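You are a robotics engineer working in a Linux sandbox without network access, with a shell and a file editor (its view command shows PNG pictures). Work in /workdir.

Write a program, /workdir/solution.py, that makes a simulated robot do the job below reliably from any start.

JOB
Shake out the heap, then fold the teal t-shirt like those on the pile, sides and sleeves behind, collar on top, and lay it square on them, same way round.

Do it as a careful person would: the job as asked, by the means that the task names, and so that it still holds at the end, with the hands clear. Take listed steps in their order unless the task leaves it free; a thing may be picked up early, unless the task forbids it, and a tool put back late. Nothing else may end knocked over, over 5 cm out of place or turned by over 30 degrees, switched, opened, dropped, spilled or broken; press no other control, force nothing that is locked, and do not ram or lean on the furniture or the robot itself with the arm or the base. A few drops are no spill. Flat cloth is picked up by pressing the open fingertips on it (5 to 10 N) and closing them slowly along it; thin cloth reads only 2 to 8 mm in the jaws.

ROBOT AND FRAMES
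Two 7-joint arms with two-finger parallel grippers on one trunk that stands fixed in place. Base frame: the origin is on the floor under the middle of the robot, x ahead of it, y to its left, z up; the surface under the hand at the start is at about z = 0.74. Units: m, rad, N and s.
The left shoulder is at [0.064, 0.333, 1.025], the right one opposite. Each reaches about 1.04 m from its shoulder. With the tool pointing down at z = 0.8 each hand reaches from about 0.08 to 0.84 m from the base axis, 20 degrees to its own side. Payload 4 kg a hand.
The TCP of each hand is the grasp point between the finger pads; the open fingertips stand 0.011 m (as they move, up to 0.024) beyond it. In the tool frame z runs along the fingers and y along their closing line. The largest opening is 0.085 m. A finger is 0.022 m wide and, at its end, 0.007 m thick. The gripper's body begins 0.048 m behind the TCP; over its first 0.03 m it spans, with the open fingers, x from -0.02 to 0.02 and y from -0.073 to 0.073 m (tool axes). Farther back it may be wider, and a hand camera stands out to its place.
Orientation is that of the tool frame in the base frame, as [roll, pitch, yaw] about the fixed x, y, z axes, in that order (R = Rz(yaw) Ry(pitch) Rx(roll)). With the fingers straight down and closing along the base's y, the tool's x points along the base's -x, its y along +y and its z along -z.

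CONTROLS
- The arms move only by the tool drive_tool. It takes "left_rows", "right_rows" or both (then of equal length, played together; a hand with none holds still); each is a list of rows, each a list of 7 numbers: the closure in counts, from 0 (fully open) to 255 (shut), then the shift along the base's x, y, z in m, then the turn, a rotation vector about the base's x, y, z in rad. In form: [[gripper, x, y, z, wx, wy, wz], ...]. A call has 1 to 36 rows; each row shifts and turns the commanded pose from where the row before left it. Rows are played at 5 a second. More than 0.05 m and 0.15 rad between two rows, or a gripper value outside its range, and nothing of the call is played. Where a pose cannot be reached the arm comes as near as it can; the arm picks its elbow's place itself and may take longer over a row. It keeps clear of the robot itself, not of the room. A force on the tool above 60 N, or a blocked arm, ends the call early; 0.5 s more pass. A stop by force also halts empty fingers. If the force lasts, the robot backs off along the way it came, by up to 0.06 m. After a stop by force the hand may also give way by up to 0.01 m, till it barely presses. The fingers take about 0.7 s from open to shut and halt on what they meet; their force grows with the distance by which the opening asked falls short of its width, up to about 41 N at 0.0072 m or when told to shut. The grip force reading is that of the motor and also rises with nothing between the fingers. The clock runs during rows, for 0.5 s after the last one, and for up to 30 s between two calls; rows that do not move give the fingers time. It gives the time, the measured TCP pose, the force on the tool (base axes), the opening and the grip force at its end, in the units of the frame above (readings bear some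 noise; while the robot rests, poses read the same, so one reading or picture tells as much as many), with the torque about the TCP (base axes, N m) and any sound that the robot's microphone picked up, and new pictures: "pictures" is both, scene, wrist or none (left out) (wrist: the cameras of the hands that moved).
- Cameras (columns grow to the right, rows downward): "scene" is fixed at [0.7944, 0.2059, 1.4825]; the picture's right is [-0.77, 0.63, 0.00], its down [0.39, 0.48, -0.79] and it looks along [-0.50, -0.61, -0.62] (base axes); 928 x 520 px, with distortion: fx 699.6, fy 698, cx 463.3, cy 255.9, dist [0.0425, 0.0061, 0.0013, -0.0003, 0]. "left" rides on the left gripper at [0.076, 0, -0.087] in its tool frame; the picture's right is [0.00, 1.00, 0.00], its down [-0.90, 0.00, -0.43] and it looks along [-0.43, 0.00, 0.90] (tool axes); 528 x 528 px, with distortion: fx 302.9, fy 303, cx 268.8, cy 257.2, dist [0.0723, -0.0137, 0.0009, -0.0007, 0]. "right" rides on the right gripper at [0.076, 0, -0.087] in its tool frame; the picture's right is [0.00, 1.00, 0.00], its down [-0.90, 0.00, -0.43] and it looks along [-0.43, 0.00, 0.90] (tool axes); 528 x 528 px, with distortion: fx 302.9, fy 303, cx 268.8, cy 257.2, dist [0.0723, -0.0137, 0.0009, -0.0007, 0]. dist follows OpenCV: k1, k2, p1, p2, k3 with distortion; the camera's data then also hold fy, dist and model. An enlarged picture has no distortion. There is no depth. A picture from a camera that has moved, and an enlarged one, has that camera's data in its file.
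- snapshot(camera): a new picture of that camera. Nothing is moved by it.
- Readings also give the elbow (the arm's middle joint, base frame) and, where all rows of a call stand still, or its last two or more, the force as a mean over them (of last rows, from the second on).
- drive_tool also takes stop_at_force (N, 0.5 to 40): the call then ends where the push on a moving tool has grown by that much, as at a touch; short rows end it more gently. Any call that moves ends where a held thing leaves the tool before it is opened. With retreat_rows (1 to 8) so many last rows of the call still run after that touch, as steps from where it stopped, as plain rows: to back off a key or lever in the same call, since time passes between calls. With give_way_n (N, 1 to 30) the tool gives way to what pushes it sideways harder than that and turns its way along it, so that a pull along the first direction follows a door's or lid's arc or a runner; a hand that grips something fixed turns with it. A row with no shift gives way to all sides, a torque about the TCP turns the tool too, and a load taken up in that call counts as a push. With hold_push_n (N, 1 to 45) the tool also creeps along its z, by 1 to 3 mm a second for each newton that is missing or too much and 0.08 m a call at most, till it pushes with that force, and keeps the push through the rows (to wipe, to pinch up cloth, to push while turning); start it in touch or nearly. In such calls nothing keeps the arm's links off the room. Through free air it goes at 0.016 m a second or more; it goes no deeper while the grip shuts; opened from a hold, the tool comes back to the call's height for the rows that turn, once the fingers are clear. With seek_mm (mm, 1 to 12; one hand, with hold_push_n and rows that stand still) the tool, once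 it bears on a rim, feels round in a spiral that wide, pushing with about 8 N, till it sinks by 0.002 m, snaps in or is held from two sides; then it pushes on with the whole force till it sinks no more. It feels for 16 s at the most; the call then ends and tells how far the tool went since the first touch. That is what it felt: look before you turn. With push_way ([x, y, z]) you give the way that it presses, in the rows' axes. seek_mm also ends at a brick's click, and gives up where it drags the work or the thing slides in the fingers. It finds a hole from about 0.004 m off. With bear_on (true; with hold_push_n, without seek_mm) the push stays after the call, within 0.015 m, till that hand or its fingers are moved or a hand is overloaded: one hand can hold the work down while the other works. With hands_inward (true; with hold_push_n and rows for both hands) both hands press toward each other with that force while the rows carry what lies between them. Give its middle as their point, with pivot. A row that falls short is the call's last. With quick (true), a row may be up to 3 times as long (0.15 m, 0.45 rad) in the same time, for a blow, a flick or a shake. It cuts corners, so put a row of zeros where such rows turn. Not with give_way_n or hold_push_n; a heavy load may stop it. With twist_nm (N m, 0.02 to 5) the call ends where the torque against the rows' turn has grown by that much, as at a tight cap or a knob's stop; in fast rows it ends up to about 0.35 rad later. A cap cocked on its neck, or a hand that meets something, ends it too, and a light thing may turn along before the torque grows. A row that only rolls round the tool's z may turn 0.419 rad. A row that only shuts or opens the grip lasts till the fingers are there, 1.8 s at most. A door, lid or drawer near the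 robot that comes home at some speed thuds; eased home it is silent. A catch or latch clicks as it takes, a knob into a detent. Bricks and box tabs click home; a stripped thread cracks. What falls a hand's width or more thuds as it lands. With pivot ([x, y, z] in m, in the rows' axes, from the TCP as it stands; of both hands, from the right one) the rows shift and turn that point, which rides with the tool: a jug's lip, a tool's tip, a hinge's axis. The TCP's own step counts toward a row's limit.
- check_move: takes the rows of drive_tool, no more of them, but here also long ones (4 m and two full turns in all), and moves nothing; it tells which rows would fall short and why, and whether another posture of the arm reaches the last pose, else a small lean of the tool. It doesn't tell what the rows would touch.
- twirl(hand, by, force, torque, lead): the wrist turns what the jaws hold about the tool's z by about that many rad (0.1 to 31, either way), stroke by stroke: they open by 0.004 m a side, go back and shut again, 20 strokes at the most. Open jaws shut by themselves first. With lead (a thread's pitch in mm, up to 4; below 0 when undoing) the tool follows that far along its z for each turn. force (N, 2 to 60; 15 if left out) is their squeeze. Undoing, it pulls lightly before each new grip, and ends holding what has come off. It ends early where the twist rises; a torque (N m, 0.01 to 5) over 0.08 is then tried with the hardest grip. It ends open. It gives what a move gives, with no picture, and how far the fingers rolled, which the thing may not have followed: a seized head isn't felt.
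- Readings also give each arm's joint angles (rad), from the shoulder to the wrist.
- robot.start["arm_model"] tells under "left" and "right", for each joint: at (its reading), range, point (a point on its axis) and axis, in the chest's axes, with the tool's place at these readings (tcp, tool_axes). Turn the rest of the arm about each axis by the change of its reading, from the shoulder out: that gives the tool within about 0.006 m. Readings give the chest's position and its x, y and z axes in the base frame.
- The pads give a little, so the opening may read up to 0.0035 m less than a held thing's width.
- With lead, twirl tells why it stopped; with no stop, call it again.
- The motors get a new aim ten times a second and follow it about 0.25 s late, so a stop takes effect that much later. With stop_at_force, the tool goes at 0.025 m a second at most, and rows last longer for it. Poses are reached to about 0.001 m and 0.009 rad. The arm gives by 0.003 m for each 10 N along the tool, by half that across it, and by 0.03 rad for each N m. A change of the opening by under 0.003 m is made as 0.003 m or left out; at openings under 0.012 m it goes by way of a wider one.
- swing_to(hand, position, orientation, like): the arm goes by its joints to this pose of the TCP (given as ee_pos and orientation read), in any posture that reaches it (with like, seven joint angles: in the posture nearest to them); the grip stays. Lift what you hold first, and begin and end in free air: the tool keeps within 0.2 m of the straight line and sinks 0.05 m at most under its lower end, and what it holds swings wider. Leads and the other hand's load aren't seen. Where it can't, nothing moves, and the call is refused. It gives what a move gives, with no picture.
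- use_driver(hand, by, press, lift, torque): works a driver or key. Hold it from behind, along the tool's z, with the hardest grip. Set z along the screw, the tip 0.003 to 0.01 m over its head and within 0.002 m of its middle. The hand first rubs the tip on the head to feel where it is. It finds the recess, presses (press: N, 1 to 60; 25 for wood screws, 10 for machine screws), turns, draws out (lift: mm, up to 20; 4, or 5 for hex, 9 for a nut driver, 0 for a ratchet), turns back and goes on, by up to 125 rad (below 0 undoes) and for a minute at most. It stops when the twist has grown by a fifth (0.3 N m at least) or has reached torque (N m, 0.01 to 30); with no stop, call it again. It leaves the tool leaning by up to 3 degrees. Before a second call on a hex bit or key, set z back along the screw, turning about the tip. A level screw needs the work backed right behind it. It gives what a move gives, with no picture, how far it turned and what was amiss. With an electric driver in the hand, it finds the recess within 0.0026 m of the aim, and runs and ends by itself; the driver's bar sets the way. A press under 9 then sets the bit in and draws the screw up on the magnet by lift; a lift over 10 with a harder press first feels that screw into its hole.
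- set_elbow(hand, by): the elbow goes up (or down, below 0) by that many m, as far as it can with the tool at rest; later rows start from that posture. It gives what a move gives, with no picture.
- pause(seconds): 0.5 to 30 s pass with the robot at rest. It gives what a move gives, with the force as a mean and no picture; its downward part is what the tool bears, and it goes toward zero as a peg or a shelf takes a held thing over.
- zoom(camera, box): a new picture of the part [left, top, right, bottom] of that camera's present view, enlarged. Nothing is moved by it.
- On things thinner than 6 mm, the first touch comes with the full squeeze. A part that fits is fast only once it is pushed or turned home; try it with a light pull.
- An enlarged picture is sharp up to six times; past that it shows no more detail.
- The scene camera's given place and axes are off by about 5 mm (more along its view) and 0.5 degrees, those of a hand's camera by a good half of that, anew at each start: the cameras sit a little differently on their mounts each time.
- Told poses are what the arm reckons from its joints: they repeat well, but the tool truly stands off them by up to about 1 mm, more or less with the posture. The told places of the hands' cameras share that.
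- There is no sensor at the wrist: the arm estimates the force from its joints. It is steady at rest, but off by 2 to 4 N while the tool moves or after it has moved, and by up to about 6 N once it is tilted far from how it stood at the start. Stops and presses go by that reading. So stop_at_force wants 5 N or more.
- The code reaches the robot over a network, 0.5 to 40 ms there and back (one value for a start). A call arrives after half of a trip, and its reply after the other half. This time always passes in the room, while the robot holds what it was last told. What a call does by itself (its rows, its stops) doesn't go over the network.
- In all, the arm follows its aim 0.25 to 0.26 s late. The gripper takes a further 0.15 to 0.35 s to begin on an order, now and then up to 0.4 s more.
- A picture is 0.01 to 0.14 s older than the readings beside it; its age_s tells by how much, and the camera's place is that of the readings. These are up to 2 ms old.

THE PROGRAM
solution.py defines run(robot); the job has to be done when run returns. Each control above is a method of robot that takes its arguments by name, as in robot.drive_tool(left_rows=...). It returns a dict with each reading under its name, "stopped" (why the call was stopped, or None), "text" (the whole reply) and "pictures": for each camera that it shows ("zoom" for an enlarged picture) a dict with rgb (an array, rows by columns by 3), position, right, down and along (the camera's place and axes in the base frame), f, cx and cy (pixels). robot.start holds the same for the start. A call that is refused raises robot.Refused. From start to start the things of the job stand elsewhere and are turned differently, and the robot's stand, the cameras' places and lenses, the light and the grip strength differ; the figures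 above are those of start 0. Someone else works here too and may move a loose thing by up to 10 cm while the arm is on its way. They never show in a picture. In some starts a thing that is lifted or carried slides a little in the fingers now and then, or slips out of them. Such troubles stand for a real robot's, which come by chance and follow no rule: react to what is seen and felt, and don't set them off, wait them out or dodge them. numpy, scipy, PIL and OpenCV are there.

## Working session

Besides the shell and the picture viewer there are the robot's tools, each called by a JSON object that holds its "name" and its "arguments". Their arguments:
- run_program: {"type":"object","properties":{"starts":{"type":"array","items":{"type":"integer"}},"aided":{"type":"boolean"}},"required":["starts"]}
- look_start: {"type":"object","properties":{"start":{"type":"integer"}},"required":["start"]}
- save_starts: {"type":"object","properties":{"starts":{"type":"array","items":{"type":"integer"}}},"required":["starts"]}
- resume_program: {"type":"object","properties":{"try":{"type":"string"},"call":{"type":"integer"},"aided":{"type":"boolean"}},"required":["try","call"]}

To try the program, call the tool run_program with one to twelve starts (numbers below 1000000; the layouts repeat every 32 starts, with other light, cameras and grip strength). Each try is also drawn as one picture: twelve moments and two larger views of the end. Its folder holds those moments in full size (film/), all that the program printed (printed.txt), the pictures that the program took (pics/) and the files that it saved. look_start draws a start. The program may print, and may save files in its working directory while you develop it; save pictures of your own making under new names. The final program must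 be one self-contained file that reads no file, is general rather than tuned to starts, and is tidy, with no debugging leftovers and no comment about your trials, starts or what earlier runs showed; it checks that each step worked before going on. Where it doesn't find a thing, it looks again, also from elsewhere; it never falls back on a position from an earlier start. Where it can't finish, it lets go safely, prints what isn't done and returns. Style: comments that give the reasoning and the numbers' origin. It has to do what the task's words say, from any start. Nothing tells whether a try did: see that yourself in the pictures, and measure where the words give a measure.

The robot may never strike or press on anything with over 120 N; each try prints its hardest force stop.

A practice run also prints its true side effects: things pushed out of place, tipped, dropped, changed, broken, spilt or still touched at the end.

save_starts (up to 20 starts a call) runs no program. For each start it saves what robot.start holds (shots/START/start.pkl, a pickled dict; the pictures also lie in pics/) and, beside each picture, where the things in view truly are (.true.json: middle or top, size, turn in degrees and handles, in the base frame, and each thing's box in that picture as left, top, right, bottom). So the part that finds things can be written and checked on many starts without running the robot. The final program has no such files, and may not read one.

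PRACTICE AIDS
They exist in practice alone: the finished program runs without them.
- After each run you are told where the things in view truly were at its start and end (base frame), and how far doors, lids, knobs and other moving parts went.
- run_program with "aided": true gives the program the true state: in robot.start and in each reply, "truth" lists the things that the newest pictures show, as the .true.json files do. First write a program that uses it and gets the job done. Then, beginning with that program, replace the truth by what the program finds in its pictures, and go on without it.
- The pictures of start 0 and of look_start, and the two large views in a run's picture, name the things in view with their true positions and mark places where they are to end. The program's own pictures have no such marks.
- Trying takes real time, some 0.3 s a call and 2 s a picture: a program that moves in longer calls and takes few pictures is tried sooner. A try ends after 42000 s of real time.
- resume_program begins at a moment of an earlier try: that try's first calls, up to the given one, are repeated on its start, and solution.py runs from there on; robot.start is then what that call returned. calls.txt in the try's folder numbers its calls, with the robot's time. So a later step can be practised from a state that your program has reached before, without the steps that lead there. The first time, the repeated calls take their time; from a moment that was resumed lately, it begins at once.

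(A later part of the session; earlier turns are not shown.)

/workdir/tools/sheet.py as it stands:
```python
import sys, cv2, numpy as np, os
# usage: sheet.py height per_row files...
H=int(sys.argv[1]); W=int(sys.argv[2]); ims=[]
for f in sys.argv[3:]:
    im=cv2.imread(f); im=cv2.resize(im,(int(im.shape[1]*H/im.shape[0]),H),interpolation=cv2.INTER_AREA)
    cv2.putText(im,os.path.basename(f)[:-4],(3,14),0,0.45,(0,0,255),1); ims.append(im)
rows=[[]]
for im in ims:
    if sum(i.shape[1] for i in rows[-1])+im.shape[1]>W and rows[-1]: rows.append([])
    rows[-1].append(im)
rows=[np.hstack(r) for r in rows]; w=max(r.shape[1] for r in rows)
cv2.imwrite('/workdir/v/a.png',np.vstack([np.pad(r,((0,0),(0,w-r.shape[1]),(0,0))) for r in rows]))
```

View /workdir/v/a.png

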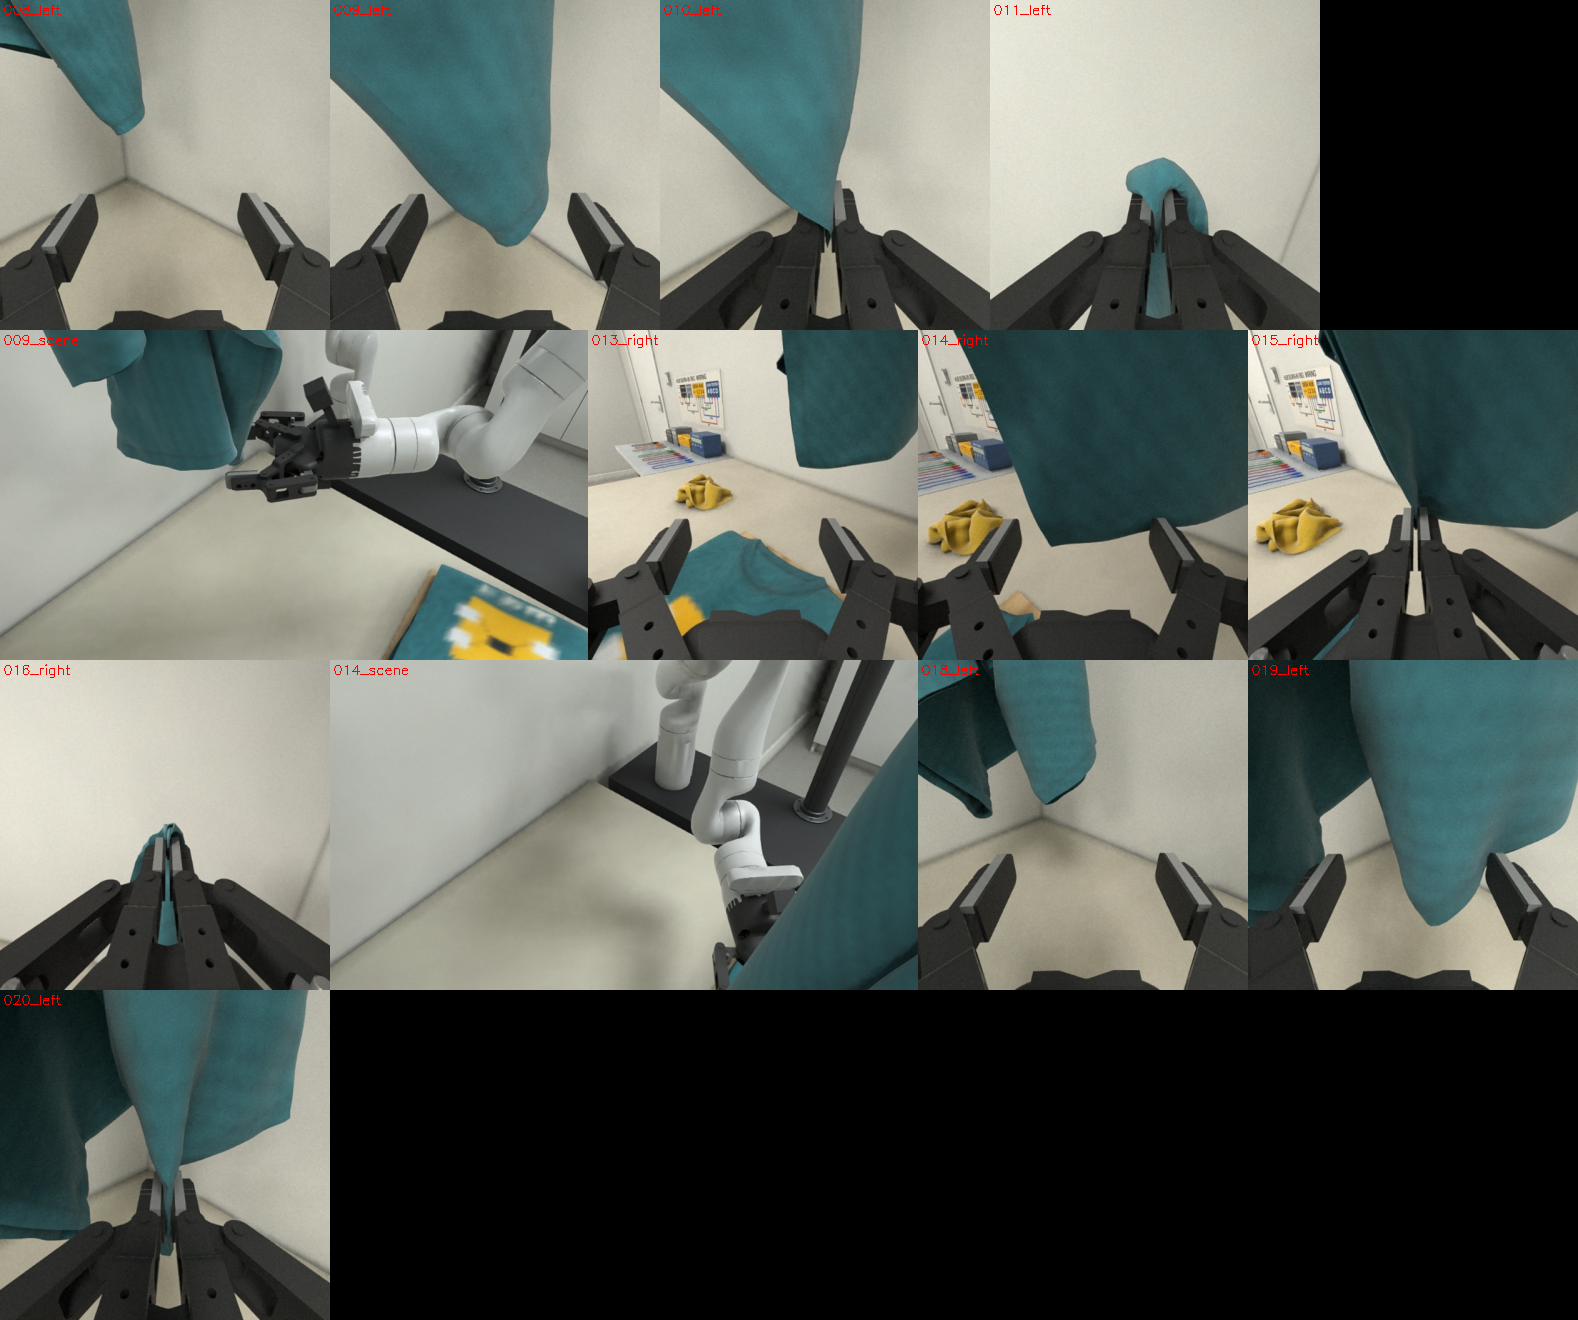

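```bash
cd /workdir/runs/008_start11/pics; cp /workdir/v/a.png /workdir/v/b.png; python3 /workdir/tools/sheet.py 360 1700 022_scene.png 022_left.png 022_right.png 023_scene.png 024_scene.png  024_left.png 025_scene.png 025_left.png 025_right.png; mv /workdir/v/a.png /workdir/v/c.png
```

```text
[ WARN:0@0.077] global loadsave.cpp:275 findDecoder imread_('025_scene.png'): can't open/read file: check file path/integrity
Traceback (most recent call last):
  File "/workdir/tools/sheet.py", line 5, in <module>
    im=cv2.imread(f); im=cv2.resize(im,(int(im.shape[1]*H/im.shape[0]),H),interpolation=cv2.INTER_AREA)
                                            ^^^^^^^^
AttributeError: 'NoneType' object has no attribute 'shape'
```

View /workdir/v/c.png

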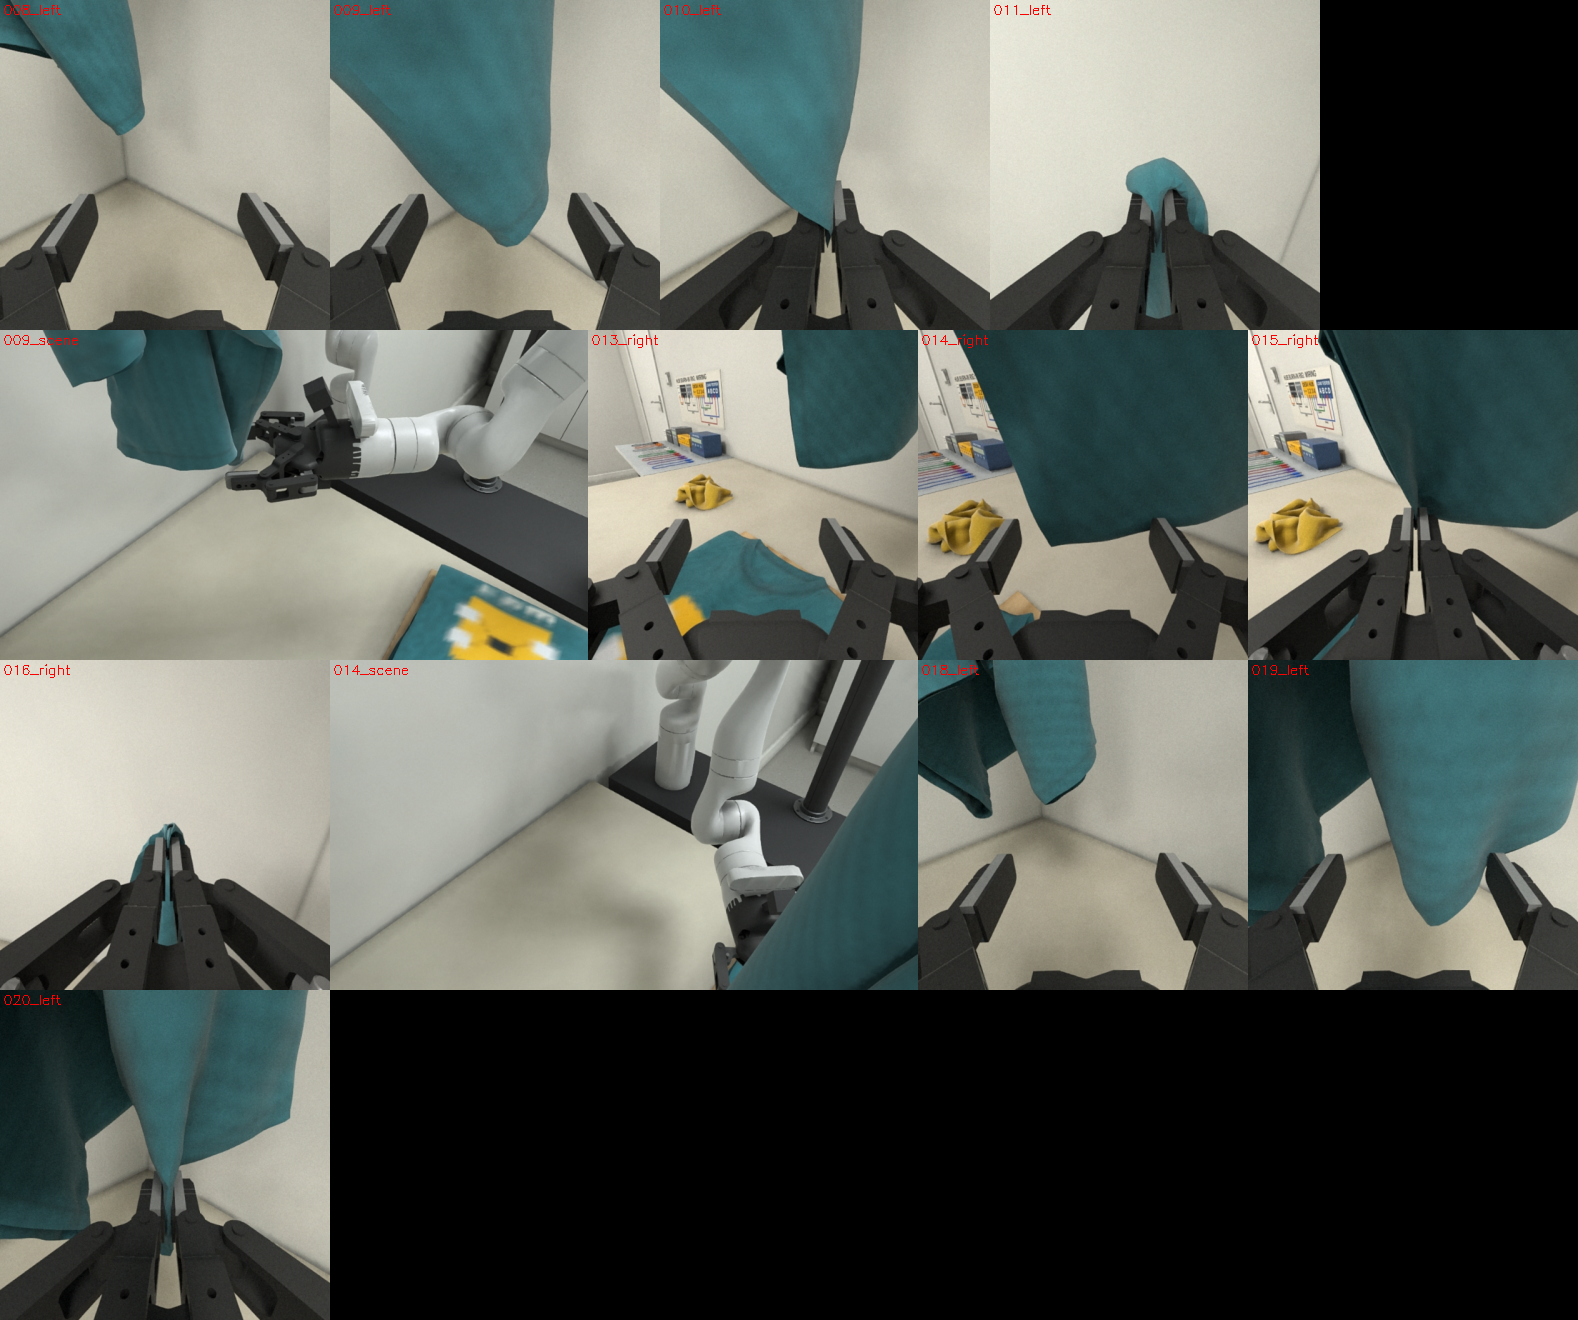

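```bash
cd /workdir/runs/008_start11/pics; python3 /workdir/tools/sheet.py 330 1600 021_scene.png 022_scene.png 022_left.png 023_scene.png 024_scene.png 024_left.png 024_right.png $(ls ../../008_start24/pics/*scene.png | tail -7 | head -2)
```

```text
(no output)
```

View /workdir/v/a.png

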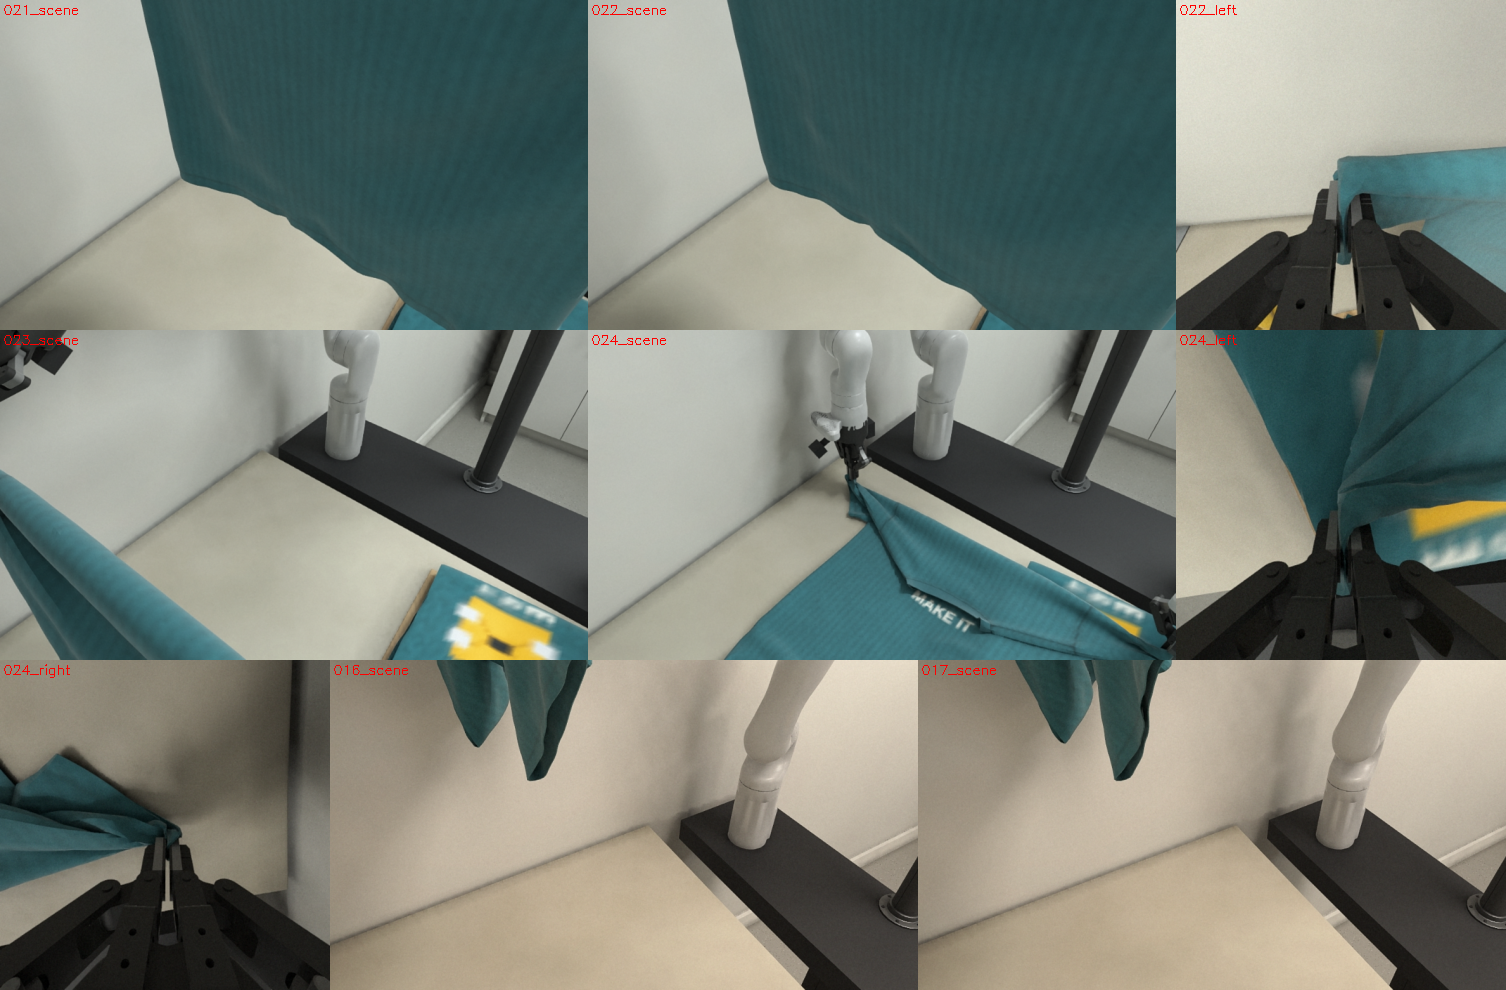

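```bash
cd /workdir; ls; ls runs; cat dev.py; cat solution.py
```

```text
__pycache__
dev.py
exp1.py
pics
runs
shots
solution.py
start0
tools
v
002_start1
004_start0
005_start0
006_start27
006_start28
006_start29
006_start30
007_start11
007_start19
007_start20
007_start24
007_start27
007_start28
007_start29
007_start3
007_start30
007_start31
007_start4
007_start7
008_start11
008_start19
008_start20
008_start24
008_start27
008_start28
008_start29
008_start3
008_start30
008_start31
008_start7
"""development helpers for experiments"""
import numpy as np, time, pickle, os
from scipy.spatial.transform import Rotation as Rot
BASE={'left':np.array([0.06,0.33]),'right':np.array([0.06,-0.33])}
OTHER={'left':'right','right':'left'}
import builtins
def print(*a):
    with open('log.txt','a') as f: builtins.print(*a,file=f)
def tool(z,x):
    z=np.array(z,float);z/=np.linalg.norm(z);x=np.array(x,float);x-=z*(x@z);x/=np.linalg.norm(x)
    return Rot.from_matrix(np.stack([x,np.cross(z,x),z],1))
def lean(az,tilt,roll=0):
    a,t=np.radians(az),np.radians(tilt); d=np.array([np.cos(a),np.sin(a),0]); U=np.array([0,0,1.])
    return tool(d*np.sin(t)-U*np.cos(t),d*np.cos(t)+U*np.sin(t))*Rot.from_euler('z',roll,degrees=True)
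def azim(h,p): return np.degrees(np.arctan2(p[1]-BASE[h][1],p[0]-BASE[h][0]))
def radial(h,p,tilt,roll=0,daz=0): return lean(azim(h,p)+daz,tilt,roll)
def out(h,p):
    a=np.radians(azim(h,p)); return np.array([np.cos(a),np.sin(a),0])
class Bot:
    def __init__(s,robot):
        s.r=robot; s.st=dict(robot.start); s.t0=time.time(); s.g={h:(0 if s.st[h+'_width']>0.03 else 255) for h in BASE}; s.n=0; s.T=None; s.log=[]
        s.truth(s.st)
    def truth(s,r):
        for t in r.get('truth',[]):
            if t['name']=='teal t-shirt': s.T=t; return t
    def pose(s,h): return np.array(s.st[h+'_ee_pos']), Rot.from_euler('xyz',s.st[h+'_orientation'])
    def call(s,name,**k):
        r=getattr(s.r,name)(**k); s.st.update(r); s.n+=1
        s.log.append((name,k,{a:b for a,b in r.items() if a!='pictures'})); pickle.dump(s.log,open('log.pkl','wb'))
        print(f"#{s.n} {name} t={s.st['time']} wall={time.time()-s.t0:.0f} stop={r.get('stopped')}")
        if name not in('snapshot','zoom'):
            for h in BASE:
                print('   ',h,s.st[h+'_ee_pos'],'w',s.st[h+'_width'],'F',s.st[h+'_contact_force'],'q',np.round(s.st[h+'_joint angles'],2).tolist())
            for l in r['text'].split('\n'):
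                if (':' not in l or l.split(':')[0] not in r) and 'allow a turn' not in l: print('    >',l[:200])
        t=s.truth(r)
        if t: print('    T',t['own_corners'],t['neck'],t['lies_open'],t['top_z'])
        if r.get('stopped') and 'as much as was asked' not in r['stopped']: raise SystemError(r['stopped'][:120])
        return r
    def rows(s,h,way,step,rstep):
        """way: list of (pos, R, grip or None, min rows) -> per leg lists of poses"""
        p0,R0=s.pose(h); legs=[]
        for w in way:
            p,R=np.array(w[0],float) if w[0] is not None else p0,w[1] if w[1] is not None else R0
            rv=(R*R0.inv()).as_rotvec() if w[1] is not None else np.zeros(3)
            n=max(int(np.ceil(np.linalg.norm(p-p0)/step-1e-9)),int(np.ceil(np.linalg.norm(rv)/rstep-1e-9)),w[3] if len(w)>3 else 1)
            legs.append([p-p0,rv,w[2] if len(w)>2 else None,n]); p0,R0=p,R
        return legs
    def go(s,pics='none',step=0.049,rstep=0.148,kw={},**t):
        L={h:s.rows(h,w if isinstance(w,list) else [w],step,rstep) for h,w in t.items()}
        m=max(len(l) for l in L.values())
        for l in L.values(): l+=[[np.zeros(3),np.zeros(3),None,1]]*(m-len(l))
        rows={h+'_rows':[] for h in L}
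        for i in range(m):
            n=max(l[i][3] for l in L.values())
            for h,l in L.items():
                d,rv,g,_=l[i]
                if isinstance(g,tuple): gs=np.linspace(s.g[h],g[0],n+1)[1:]; s.g[h]=g[0]
                else:
                    if g is not None: s.g[h]=g
                    gs=[s.g[h]]*n
                rows[h+'_rows']+=[[float(x),*map(float,d/n),*map(float,rv/n)] for x in gs]
        N=len(next(iter(rows.values())))
        if step>0.05: kw=dict(kw,quick=True)
        for i in range(0,N,36):
            r=s.call('drive_tool',pictures=pics if i+36>=N else 'none',**{k:v[i:i+36] for k,v in rows.items()},**kw)
        return r
    def swing(s,h,p,R,like=None):
        k={} if like is None else {'like':like}
        return s.call('swing_to',hand=h,position=list(map(float,p)),orientation=R.as_euler('xyz').tolist(),**k)
    def snap(s,c): return s.call('snapshot',camera=c)['pictures'][c]
def W(h,p,tilt,g=None,n=1,roll=0,daz=0): return (np.array(p,float),radial(h,p,tilt,roll,daz),g,n)
import sys,os; sys.path.insert(0,'/workdir')
from dev import *
SG={'left':1,'right':-1}
def high(h,z=1.7): return W(h,[0.6,0.2*SG[h],z],90)
def at(h,r,z,tilt,az=44,**k):
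    a=-np.radians(az)*SG[h]; return W(h,[*(BASE[h]+r*np.array([np.cos(a),np.sin(a)])),z],tilt,**k)
def G(g): return (None,None,g,1)
def need(b,h):
    if b.st[h+'_width']<0.0003: raise SystemError('empty '+h)
def take(b,h,f):
    z=f()[2]
    if z<0.8: raise SystemError('low target')
    b.go(**{h:at(h,0.57,max(z,0.9),90,32)},pics='both')
    b.go(**{h:at(h,0.57,max(z,0.9),90,50)},pics='both')
    p=f()+[0,0,0.015]; u=out(h,p); p[2]=max(p[2],0.86)
    b.go(**{h:[W(h,p-0.13*u,90),W(h,p+0.005*u,90)]},pics='both')
    b.go(**{h:G(255)},pics='both'); need(b,h)
def swap(b,new):
    old=OTHER[new]
    b.go(**{new:[W(new,[0.62,0.0,1.2],90),W(new,[0.62,0.15*SG[new],1.4],90),high(new,1.55),high(new)],
            old:[W(old,[0.62,0.27*SG[old],1.55],90),W(old,[0.62,0.25*SG[old],1.42],65),W(old,[0.6,0.3*SG[old],1.35],55,0),at(old,0.57,1.25,90,25)]},pics='both'); need(b,new)
def lay(b,y0,d,mode):
    both=lambda x,z,t,g=None,n=1:{h:W(h,[x,y0+SG[h]*d/2,z],t,g,n) for h in SG}
    seq=lambda *a:{h:[x[h] for x in a] for h in SG}
    b.go(**both(0.56,1.52,70),pics='both')
    b.go(**seq(both(0.56,1.40,70),both(0.56,1.52,70),both(0.56,1.40,70),both(0.56,1.52,70),both(0.56,1.52,70,None,2)),step=0.149,rstep=0.44,pics='both')
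    if mode==0:
        b.go(**seq(both(0.5,1.5,65),both(0.8,1.35,65),both(0.72,1.05,45)),step=0.149,rstep=0.44,pics='both')
        b.go(**seq(both(0.45,0.86,15),both(0.3,0.80,0),both(0.28,0.79,0)),pics='both'); x=0.28; t=0
    if mode==1:
        b.go(**seq(both(0.76,1.46,70),both(0.76,1.2,55)),pics='both')
        b.go(**seq(both(0.5,0.9,20),both(0.3,0.80,0),both(0.28,0.79,0)),pics='both'); x=0.28; t=0
    if mode==2:
        b.go(**seq(both(0.42,1.45,55),both(0.4,1.2,25)),pics='both')
        b.go(**seq(both(0.65,0.9,25),both(0.85,0.80,45),both(0.87,0.79,45)),pics='both'); x=0.87; t=45
    b.go(**seq({h:G(0) for h in SG},both(x-t*0.002,0.95,t),both(0.55,1.33,27)),pics='both')
    b.go(**both(0.45,1.25,10),pics='both')
def pinch(b,h,p,to):
    c=np.array(b.T['centre']); p=np.array(p); u=(c-p)*[1,1,0]; u/=np.linalg.norm(u); top=p[2]; p=p+0.03*u; p[2]=top+0.03
    r=np.linalg.norm(p[:2]-BASE[h]); t=0 if r<0.68 else 25
    if r>0.85 or p[1]<-0.41 or p[0]<0.27: return
    b.go(**{h:W(h,p+[0,0,0.1],t)},pics='both')
    b.go(**{h:W(h,p,t)})
    b.go(**{h:W(h,p-[0,0,0.04],t)},kw=dict(stop_at_force=6),pics='wrist')
    b.g[h]=255
    b.call('drive_tool',**{h+'_rows':[[255,0,0,0,0,0,0]]},hold_push_n=7,pictures='both')
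    b.go(**{h:W(h,p+0.09*u+[0,0,0.06],t)},pics='both')
    b.go(**{h:W(h,p+to*u,t)},pics='both')
    b.go(**{h:[G(0),W(h,p+to*u+[0,0,0.1],t),W(h,[0.55,p[1],1.2],20)]},pics='both')
def run(robot):
    try: work(robot)
    except SystemError as e: builtins.print(e)
def work(robot):
    b=Bot(robot); s=int(os.getcwd().split('start')[-1])
    b.call('drive_tool',**{h+'_rows':[[0,0,0,0,0,0,np.pi/8]]*8 for h in SG})
    b.swing('left',*at('left',0.57,1.25,60,15)[:2],[0,0.3,0,1.2,0,1.2,0])
    b.swing('right',[0.58,-0.3,1.1],lean(0,15),[0,0.3,0,1.2,0,1.2,0])
    c=np.array(b.T['centre']); n=np.array(b.T['neck']); p=c+0.65*(n-c); p[2]=0.84
    b.go(right=[W('right',p+[0,0,0.1],0),W('right',p,0)])
    b.go(right=[G(255),W('right',[0.6,-0.2,1.2],25),high('right')],pics='both'); need(b,'right')
    C=lambda i:np.array(b.T['own_corners'][i])
    plan={27:'A0',31:'A1',28:'A2',24:'A1',30:'B0',29:'B1',7:'B2',19:'B1',3:'C0',11:'C1',20:'D',4:'D'}[s]
    y0={27:-0.18,31:-0.16,28:-0.17,24:-0.17}.get(s,-0.05)
    if plan[0]=='A':
        i=int(np.argmax([C(0)@-out('left',C(0)),C(1)@-out('left',C(0))]))
        take(b,'left',lambda:C(i)); swap(b,'left'); take(b,'right',lambda:C(1-i))
        lay(b,y0,0.45,int(plan[1]))
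    if plan[0]=='B':
        i=2+int(np.argmax([C(2)@-out('left',C(2)),C(3)@-out('left',C(2))]))
        take(b,'left',lambda:C(i)); swap(b,'left'); take(b,'right',lambda:C(5-i))
        lay(b,y0,0.68,int(plan[1]))
    if plan[0]=='C':
        i=int(np.argmin([C(0)[2],C(1)[2]]))
        take(b,'left',lambda:C(i)); swap(b,'left')
        i=2+int(np.argmin([C(2)[2],C(3)[2]]))
        take(b,'right',lambda:C(i)); swap(b,'right'); take(b,'left',lambda:C(5-i))
        lay(b,y0,0.68,int(plan[1])); return
    if plan=='D':
        b.go(right=[W('right',[0.78,-0.2,1.3],55),W('right',[0.5,-0.2,0.95],20),W('right',[0.3,-0.2,0.82],0)],pics='both')
        b.go(right=[G(0),W('right',[0.3,-0.2,1.0],0),W('right',[0.55,-0.2,1.3],25)],pics='both')
        for i in range(3): pinch(b,'right',C(i),0.15)
        return
    i=int(np.argmin([np.linalg.norm(C(i)[:2]-[0.45,-0.3]) for i in range(4)]))
    pinch(b,'right',C(i),0.16)
```

```bash
cd /workdir; cat tools/kin.py tools/geo.py tools/sheet.py; cat shots/0/pics/*scene.true.json | head -100; nproc; free -m
```

```text
import numpy as np, pickle
from scipy.spatial.transform import Rotation as Rot
from scipy.optimize import least_squares
def rod(a,t):
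    K=np.array([[0,-a[2],a[1]],[a[2],0,-a[0]],[-a[1],a[0],0]]); return np.eye(3)+np.sin(t)*K+(1-np.cos(t))*K@K
class Arm:
    def __init__(s,start,h):
        m=start['arm_model'][h]; c=np.array(start['chest position'])
        s.at=np.array(m['at']); s.rng=np.array(m['range']); s.pt=np.array(m['point'])+c
        s.ax=np.array(m['axis']); s.ax/=np.linalg.norm(s.ax,axis=1)[:,None]
        s.tcp=np.array(m['tcp'])+c; s.R=np.array(m['tool_axes']).T
    def fk(s,q,full=False):
        R=np.eye(3);t=np.zeros(3);P=[];A=[]
        for i in range(7):
            P.append(R@s.pt[i]+t);A.append(R@s.ax[i])
            Ri=rod(s.ax[i],q[i]-s.at[i]); t=t+R@(s.pt[i]-Ri@s.pt[i]); R=R@Ri
        if full: return R@s.tcp+t,R@s.R,np.array(P),np.array(A)
        return R@s.tcp+t,R@s.R
    def ik(s,p,R,q0,it=60):
        q=np.array(q0,float)
        for k in range(it):
            a,B,P,A=s.fk(q,True)
            e=np.r_[p-a,0.3*Rot.from_matrix(R@B.T).as_rotvec()]
            if np.linalg.norm(e)<3e-4: break
            J=np.vstack([np.cross(A,a-P).T,0.3*A.T])
            dq=J.T@np.linalg.solve(J@J.T+1e-3*np.eye(6),e)
            lock=((q<=s.rng[:,0]+1e-6)&(dq<0))|((q>=s.rng[:,1]-1e-6)&(dq>0))
            if lock.any():
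                J[:,lock]=0; dq=J.T@np.linalg.solve(J@J.T+1e-3*np.eye(6),e)
            q=np.clip(q+dq*min(1,0.4/max(1e-9,abs(dq).max())),s.rng[:,0],s.rng[:,1])
        return q,np.linalg.norm(e)
def tool(z,x):
    z=np.array(z,float);z/=np.linalg.norm(z);x=np.array(x,float);x-=z*(x@z);x/=np.linalg.norm(x)
    return np.stack([x,np.cross(z,x),z],1)
import numpy as np, cv2, json, pickle
def load(path):
    d=json.load(open(path.replace('.png','.json')))
    d={k:(np.array(v) if isinstance(v,list) else v) for k,v in d.items()}
    d['rgb']=cv2.imread(path)[:,:,::-1].copy()
    return d
def project(c,P):
    P=np.asarray(P,float)-c['position']
    z=P@c['along']; x=(P@c['right'])/z; y=(P@c['down'])/z
    k1,k2,p1,p2,k3=c.get('dist',np.zeros(5))
    r2=x*x+y*y; g=1+k1*r2+k2*r2*r2+k3*r2**3
    u=x*g+2*p1*x*y+p2*(r2+2*x*x); v=y*g+p1*(r2+2*y*y)+2*p2*x*y
    bad=(z<=0)|(r2>2.2)
    return np.stack([np.where(bad,-1e4,u*c['f']+c['cx']),np.where(bad,-1e4,v*c.get('fy',c['f'])+c['cy'])],-1)
def top(c,z=0.74,xr=(0,1.1),yr=(-0.8,1.0),res=0.002,mask_hand=True):
    xs=np.arange(xr[1],xr[0],-res); ys=np.arange(yr[1],yr[0],-res)
    X,Y=np.meshgrid(xs,ys,indexing='ij')
    uv=project(c,np.stack([X,Y,np.full_like(X,z)],-1)).astype(np.float32)
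    im=cv2.remap(c['rgb'],uv[...,0],uv[...,1],cv2.INTER_LINEAR)
    return im,uv
def grid(im,xr,yr,res):
    im=im.copy()
    for x in np.arange(np.ceil(xr[0]*10)/10,xr[1],0.1):
        r=int((xr[1]-x)/res); cv2.line(im,(0,r),(8,r),(255,0,0),1); cv2.putText(im,f'{x:.1f}',(10,r+4),0,0.35,(255,0,0),1)
        for y in np.arange(np.ceil(yr[0]*10)/10,yr[1],0.1):
            cv2.circle(im,(int((yr[1]-y)/res),r),1,(255,0,0),-1)
    for y in np.arange(np.ceil(yr[0]*10)/10,yr[1],0.1):
        c=int((yr[1]-y)/res); cv2.putText(im,f'{y:.1f}',(c-10,12),0,0.35,(255,0,0),1)
    return im
import sys, cv2, numpy as np, os
# usage: sheet.py height per_row files...
H=int(sys.argv[1]); W=int(sys.argv[2]); ims=[]
for f in sys.argv[3:]:
    im=cv2.imread(f); im=cv2.resize(im,(int(im.shape[1]*H/im.shape[0]),H),interpolation=cv2.INTER_AREA)
    cv2.putText(im,os.path.basename(f)[:-4],(3,14),0,0.45,(0,0,255),1); ims.append(im)
rows=[[]]
for im in ims:
    if sum(i.shape[1] for i in rows[-1])+im.shape[1]>W and rows[-1]: rows.append([])
    rows[-1].append(im)
rows=[np.hstack(r) for r in rows]; w=max(r.shape[1] for r in rows)
cv2.imwrite('/workdir/v/a.png',np.vstack([np.pad(r,((0,0),(0,w-r.shape[1]),(0,0))) for r in rows]))
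{"time_s": 0.0, "things": [{"name": "teal t-shirt", "centre": [0.63, -0.384, 0.786], "corners": [[0.523, -0.294, 0.755], [0.562, -0.488, 0.745], [0.69, -0.496, 0.749], [0.706, -0.288, 0.808]], "top_z": 0.881, "own_corners": [[0.527, -0.354, 0.742], [0.561, -0.368, 0.741], [0.539, -0.436, 0.77], [0.537, -0.422, 0.744]], "lies_open": 0.13, "neck": [0.69, -0.398, 0.819], "box": [159, 349, 376, 509]}, {"name": "folded teal t-shirt", "centre": [0.44, 0.113, 0.775], "size": [0.286, 0.372, 0.02], "yaw": -101.0, "tilt": 0, "foot_top_z": [0.766, 0.785], "box": [612, 464, 785, 525]}, {"name": "folded teal t-shirt", "centre": [0.454, 0.104, 0.755], "size": [0.286, 0.372, 0.02], "yaw": -103.0, "tilt": 0, "foot_top_z": [0.742, 0.768]}, {"name": "stock board", "centre": [0.448, 0.108, 0.743], "size": [0.3, 0.37, 0.006], "yaw": -102.0, "tilt": 0, "foot_top_z": [0.74, 0.746], "box": [608, 484, 681, 523]}]}2
               total        used        free      shared  buff/cache   available
Mem:            3987         291        3663          13         252        3695
Swap:              0           0           0
```

```bash
cd /workdir; ls runs/008_start11/pics | tr '\n' ' '; cat runs/008_start11/calls.txt | cut -c1-200 | head -50; python tools/sheet.py 400 2000 start0/pics/000_scene.png start0/pics/000_left.png start0/pics/000_right.png
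```

```text
000_left.json 000_left.png 000_right.json 000_right.png 000_scene.json 000_scene.png 006_right.json 006_right.png 006_scene.json 006_scene.png 007_left.json 007_left.png 007_scene.json 007_scene.png 008_left.json 008_left.png 008_scene.json 008_scene.png 009_left.json 009_left.png 009_scene.json 009_scene.png 010_left.json 010_left.png 010_scene.json 010_scene.png 011_left.json 011_left.png 011_right.json 011_right.png 011_scene.json 011_scene.png 012_right.json 012_right.png 012_scene.json 012_scene.png 013_right.json 013_right.png 013_scene.json 013_scene.png 014_right.json 014_right.png 014_scene.json 014_scene.png 015_right.json 015_right.png 015_scene.json 015_scene.png 016_left.json 016_left.png 016_right.json 016_right.png 016_scene.json 016_scene.png 017_left.json 017_left.png 017_scene.json 017_scene.png 018_left.json 018_left.png 018_scene.json 018_scene.png 019_left.json 019_left.png 019_scene.json 019_scene.png 020_left.json 020_left.png 020_scene.json 020_scene.png 021_left.json 021_left.png 021_right.json 021_right.png 021_scene.json 021_scene.png 022_left.json 022_left.png 022_right.json 022_right.png 022_scene.json 022_scene.png 023_left.json 023_left.png 023_right.json 023_right.png 023_scene.json 023_scene.png 024_left.json 024_left.png 024_right.json 024_right.png 024_scene.json 024_scene.png 1 3.4 s drive_tool
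2 7.7 s swing_to
3 10.0 s swing_to
4 12.0 s drive_tool
5 19.6 s drive_tool
6 22.5 s drive_tool
7 24.6 s drive_tool
8 26.9 s drive_tool
9 28.9 s drive_tool
10 35.2 s drive_tool
11 37.2 s drive_tool
12 38.7 s drive_tool
13 41.0 s drive_tool
14 45.1 s drive_tool
15 51.5 s drive_tool
16 53.4 s drive_tool
17 54.8 s drive_tool
18 57.2 s drive_tool
19 60.7 s drive_tool
20 66.4 s drive_tool
21 69.6 s drive_tool
22 72.9 s drive_tool
23 76.6 s drive_tool
```

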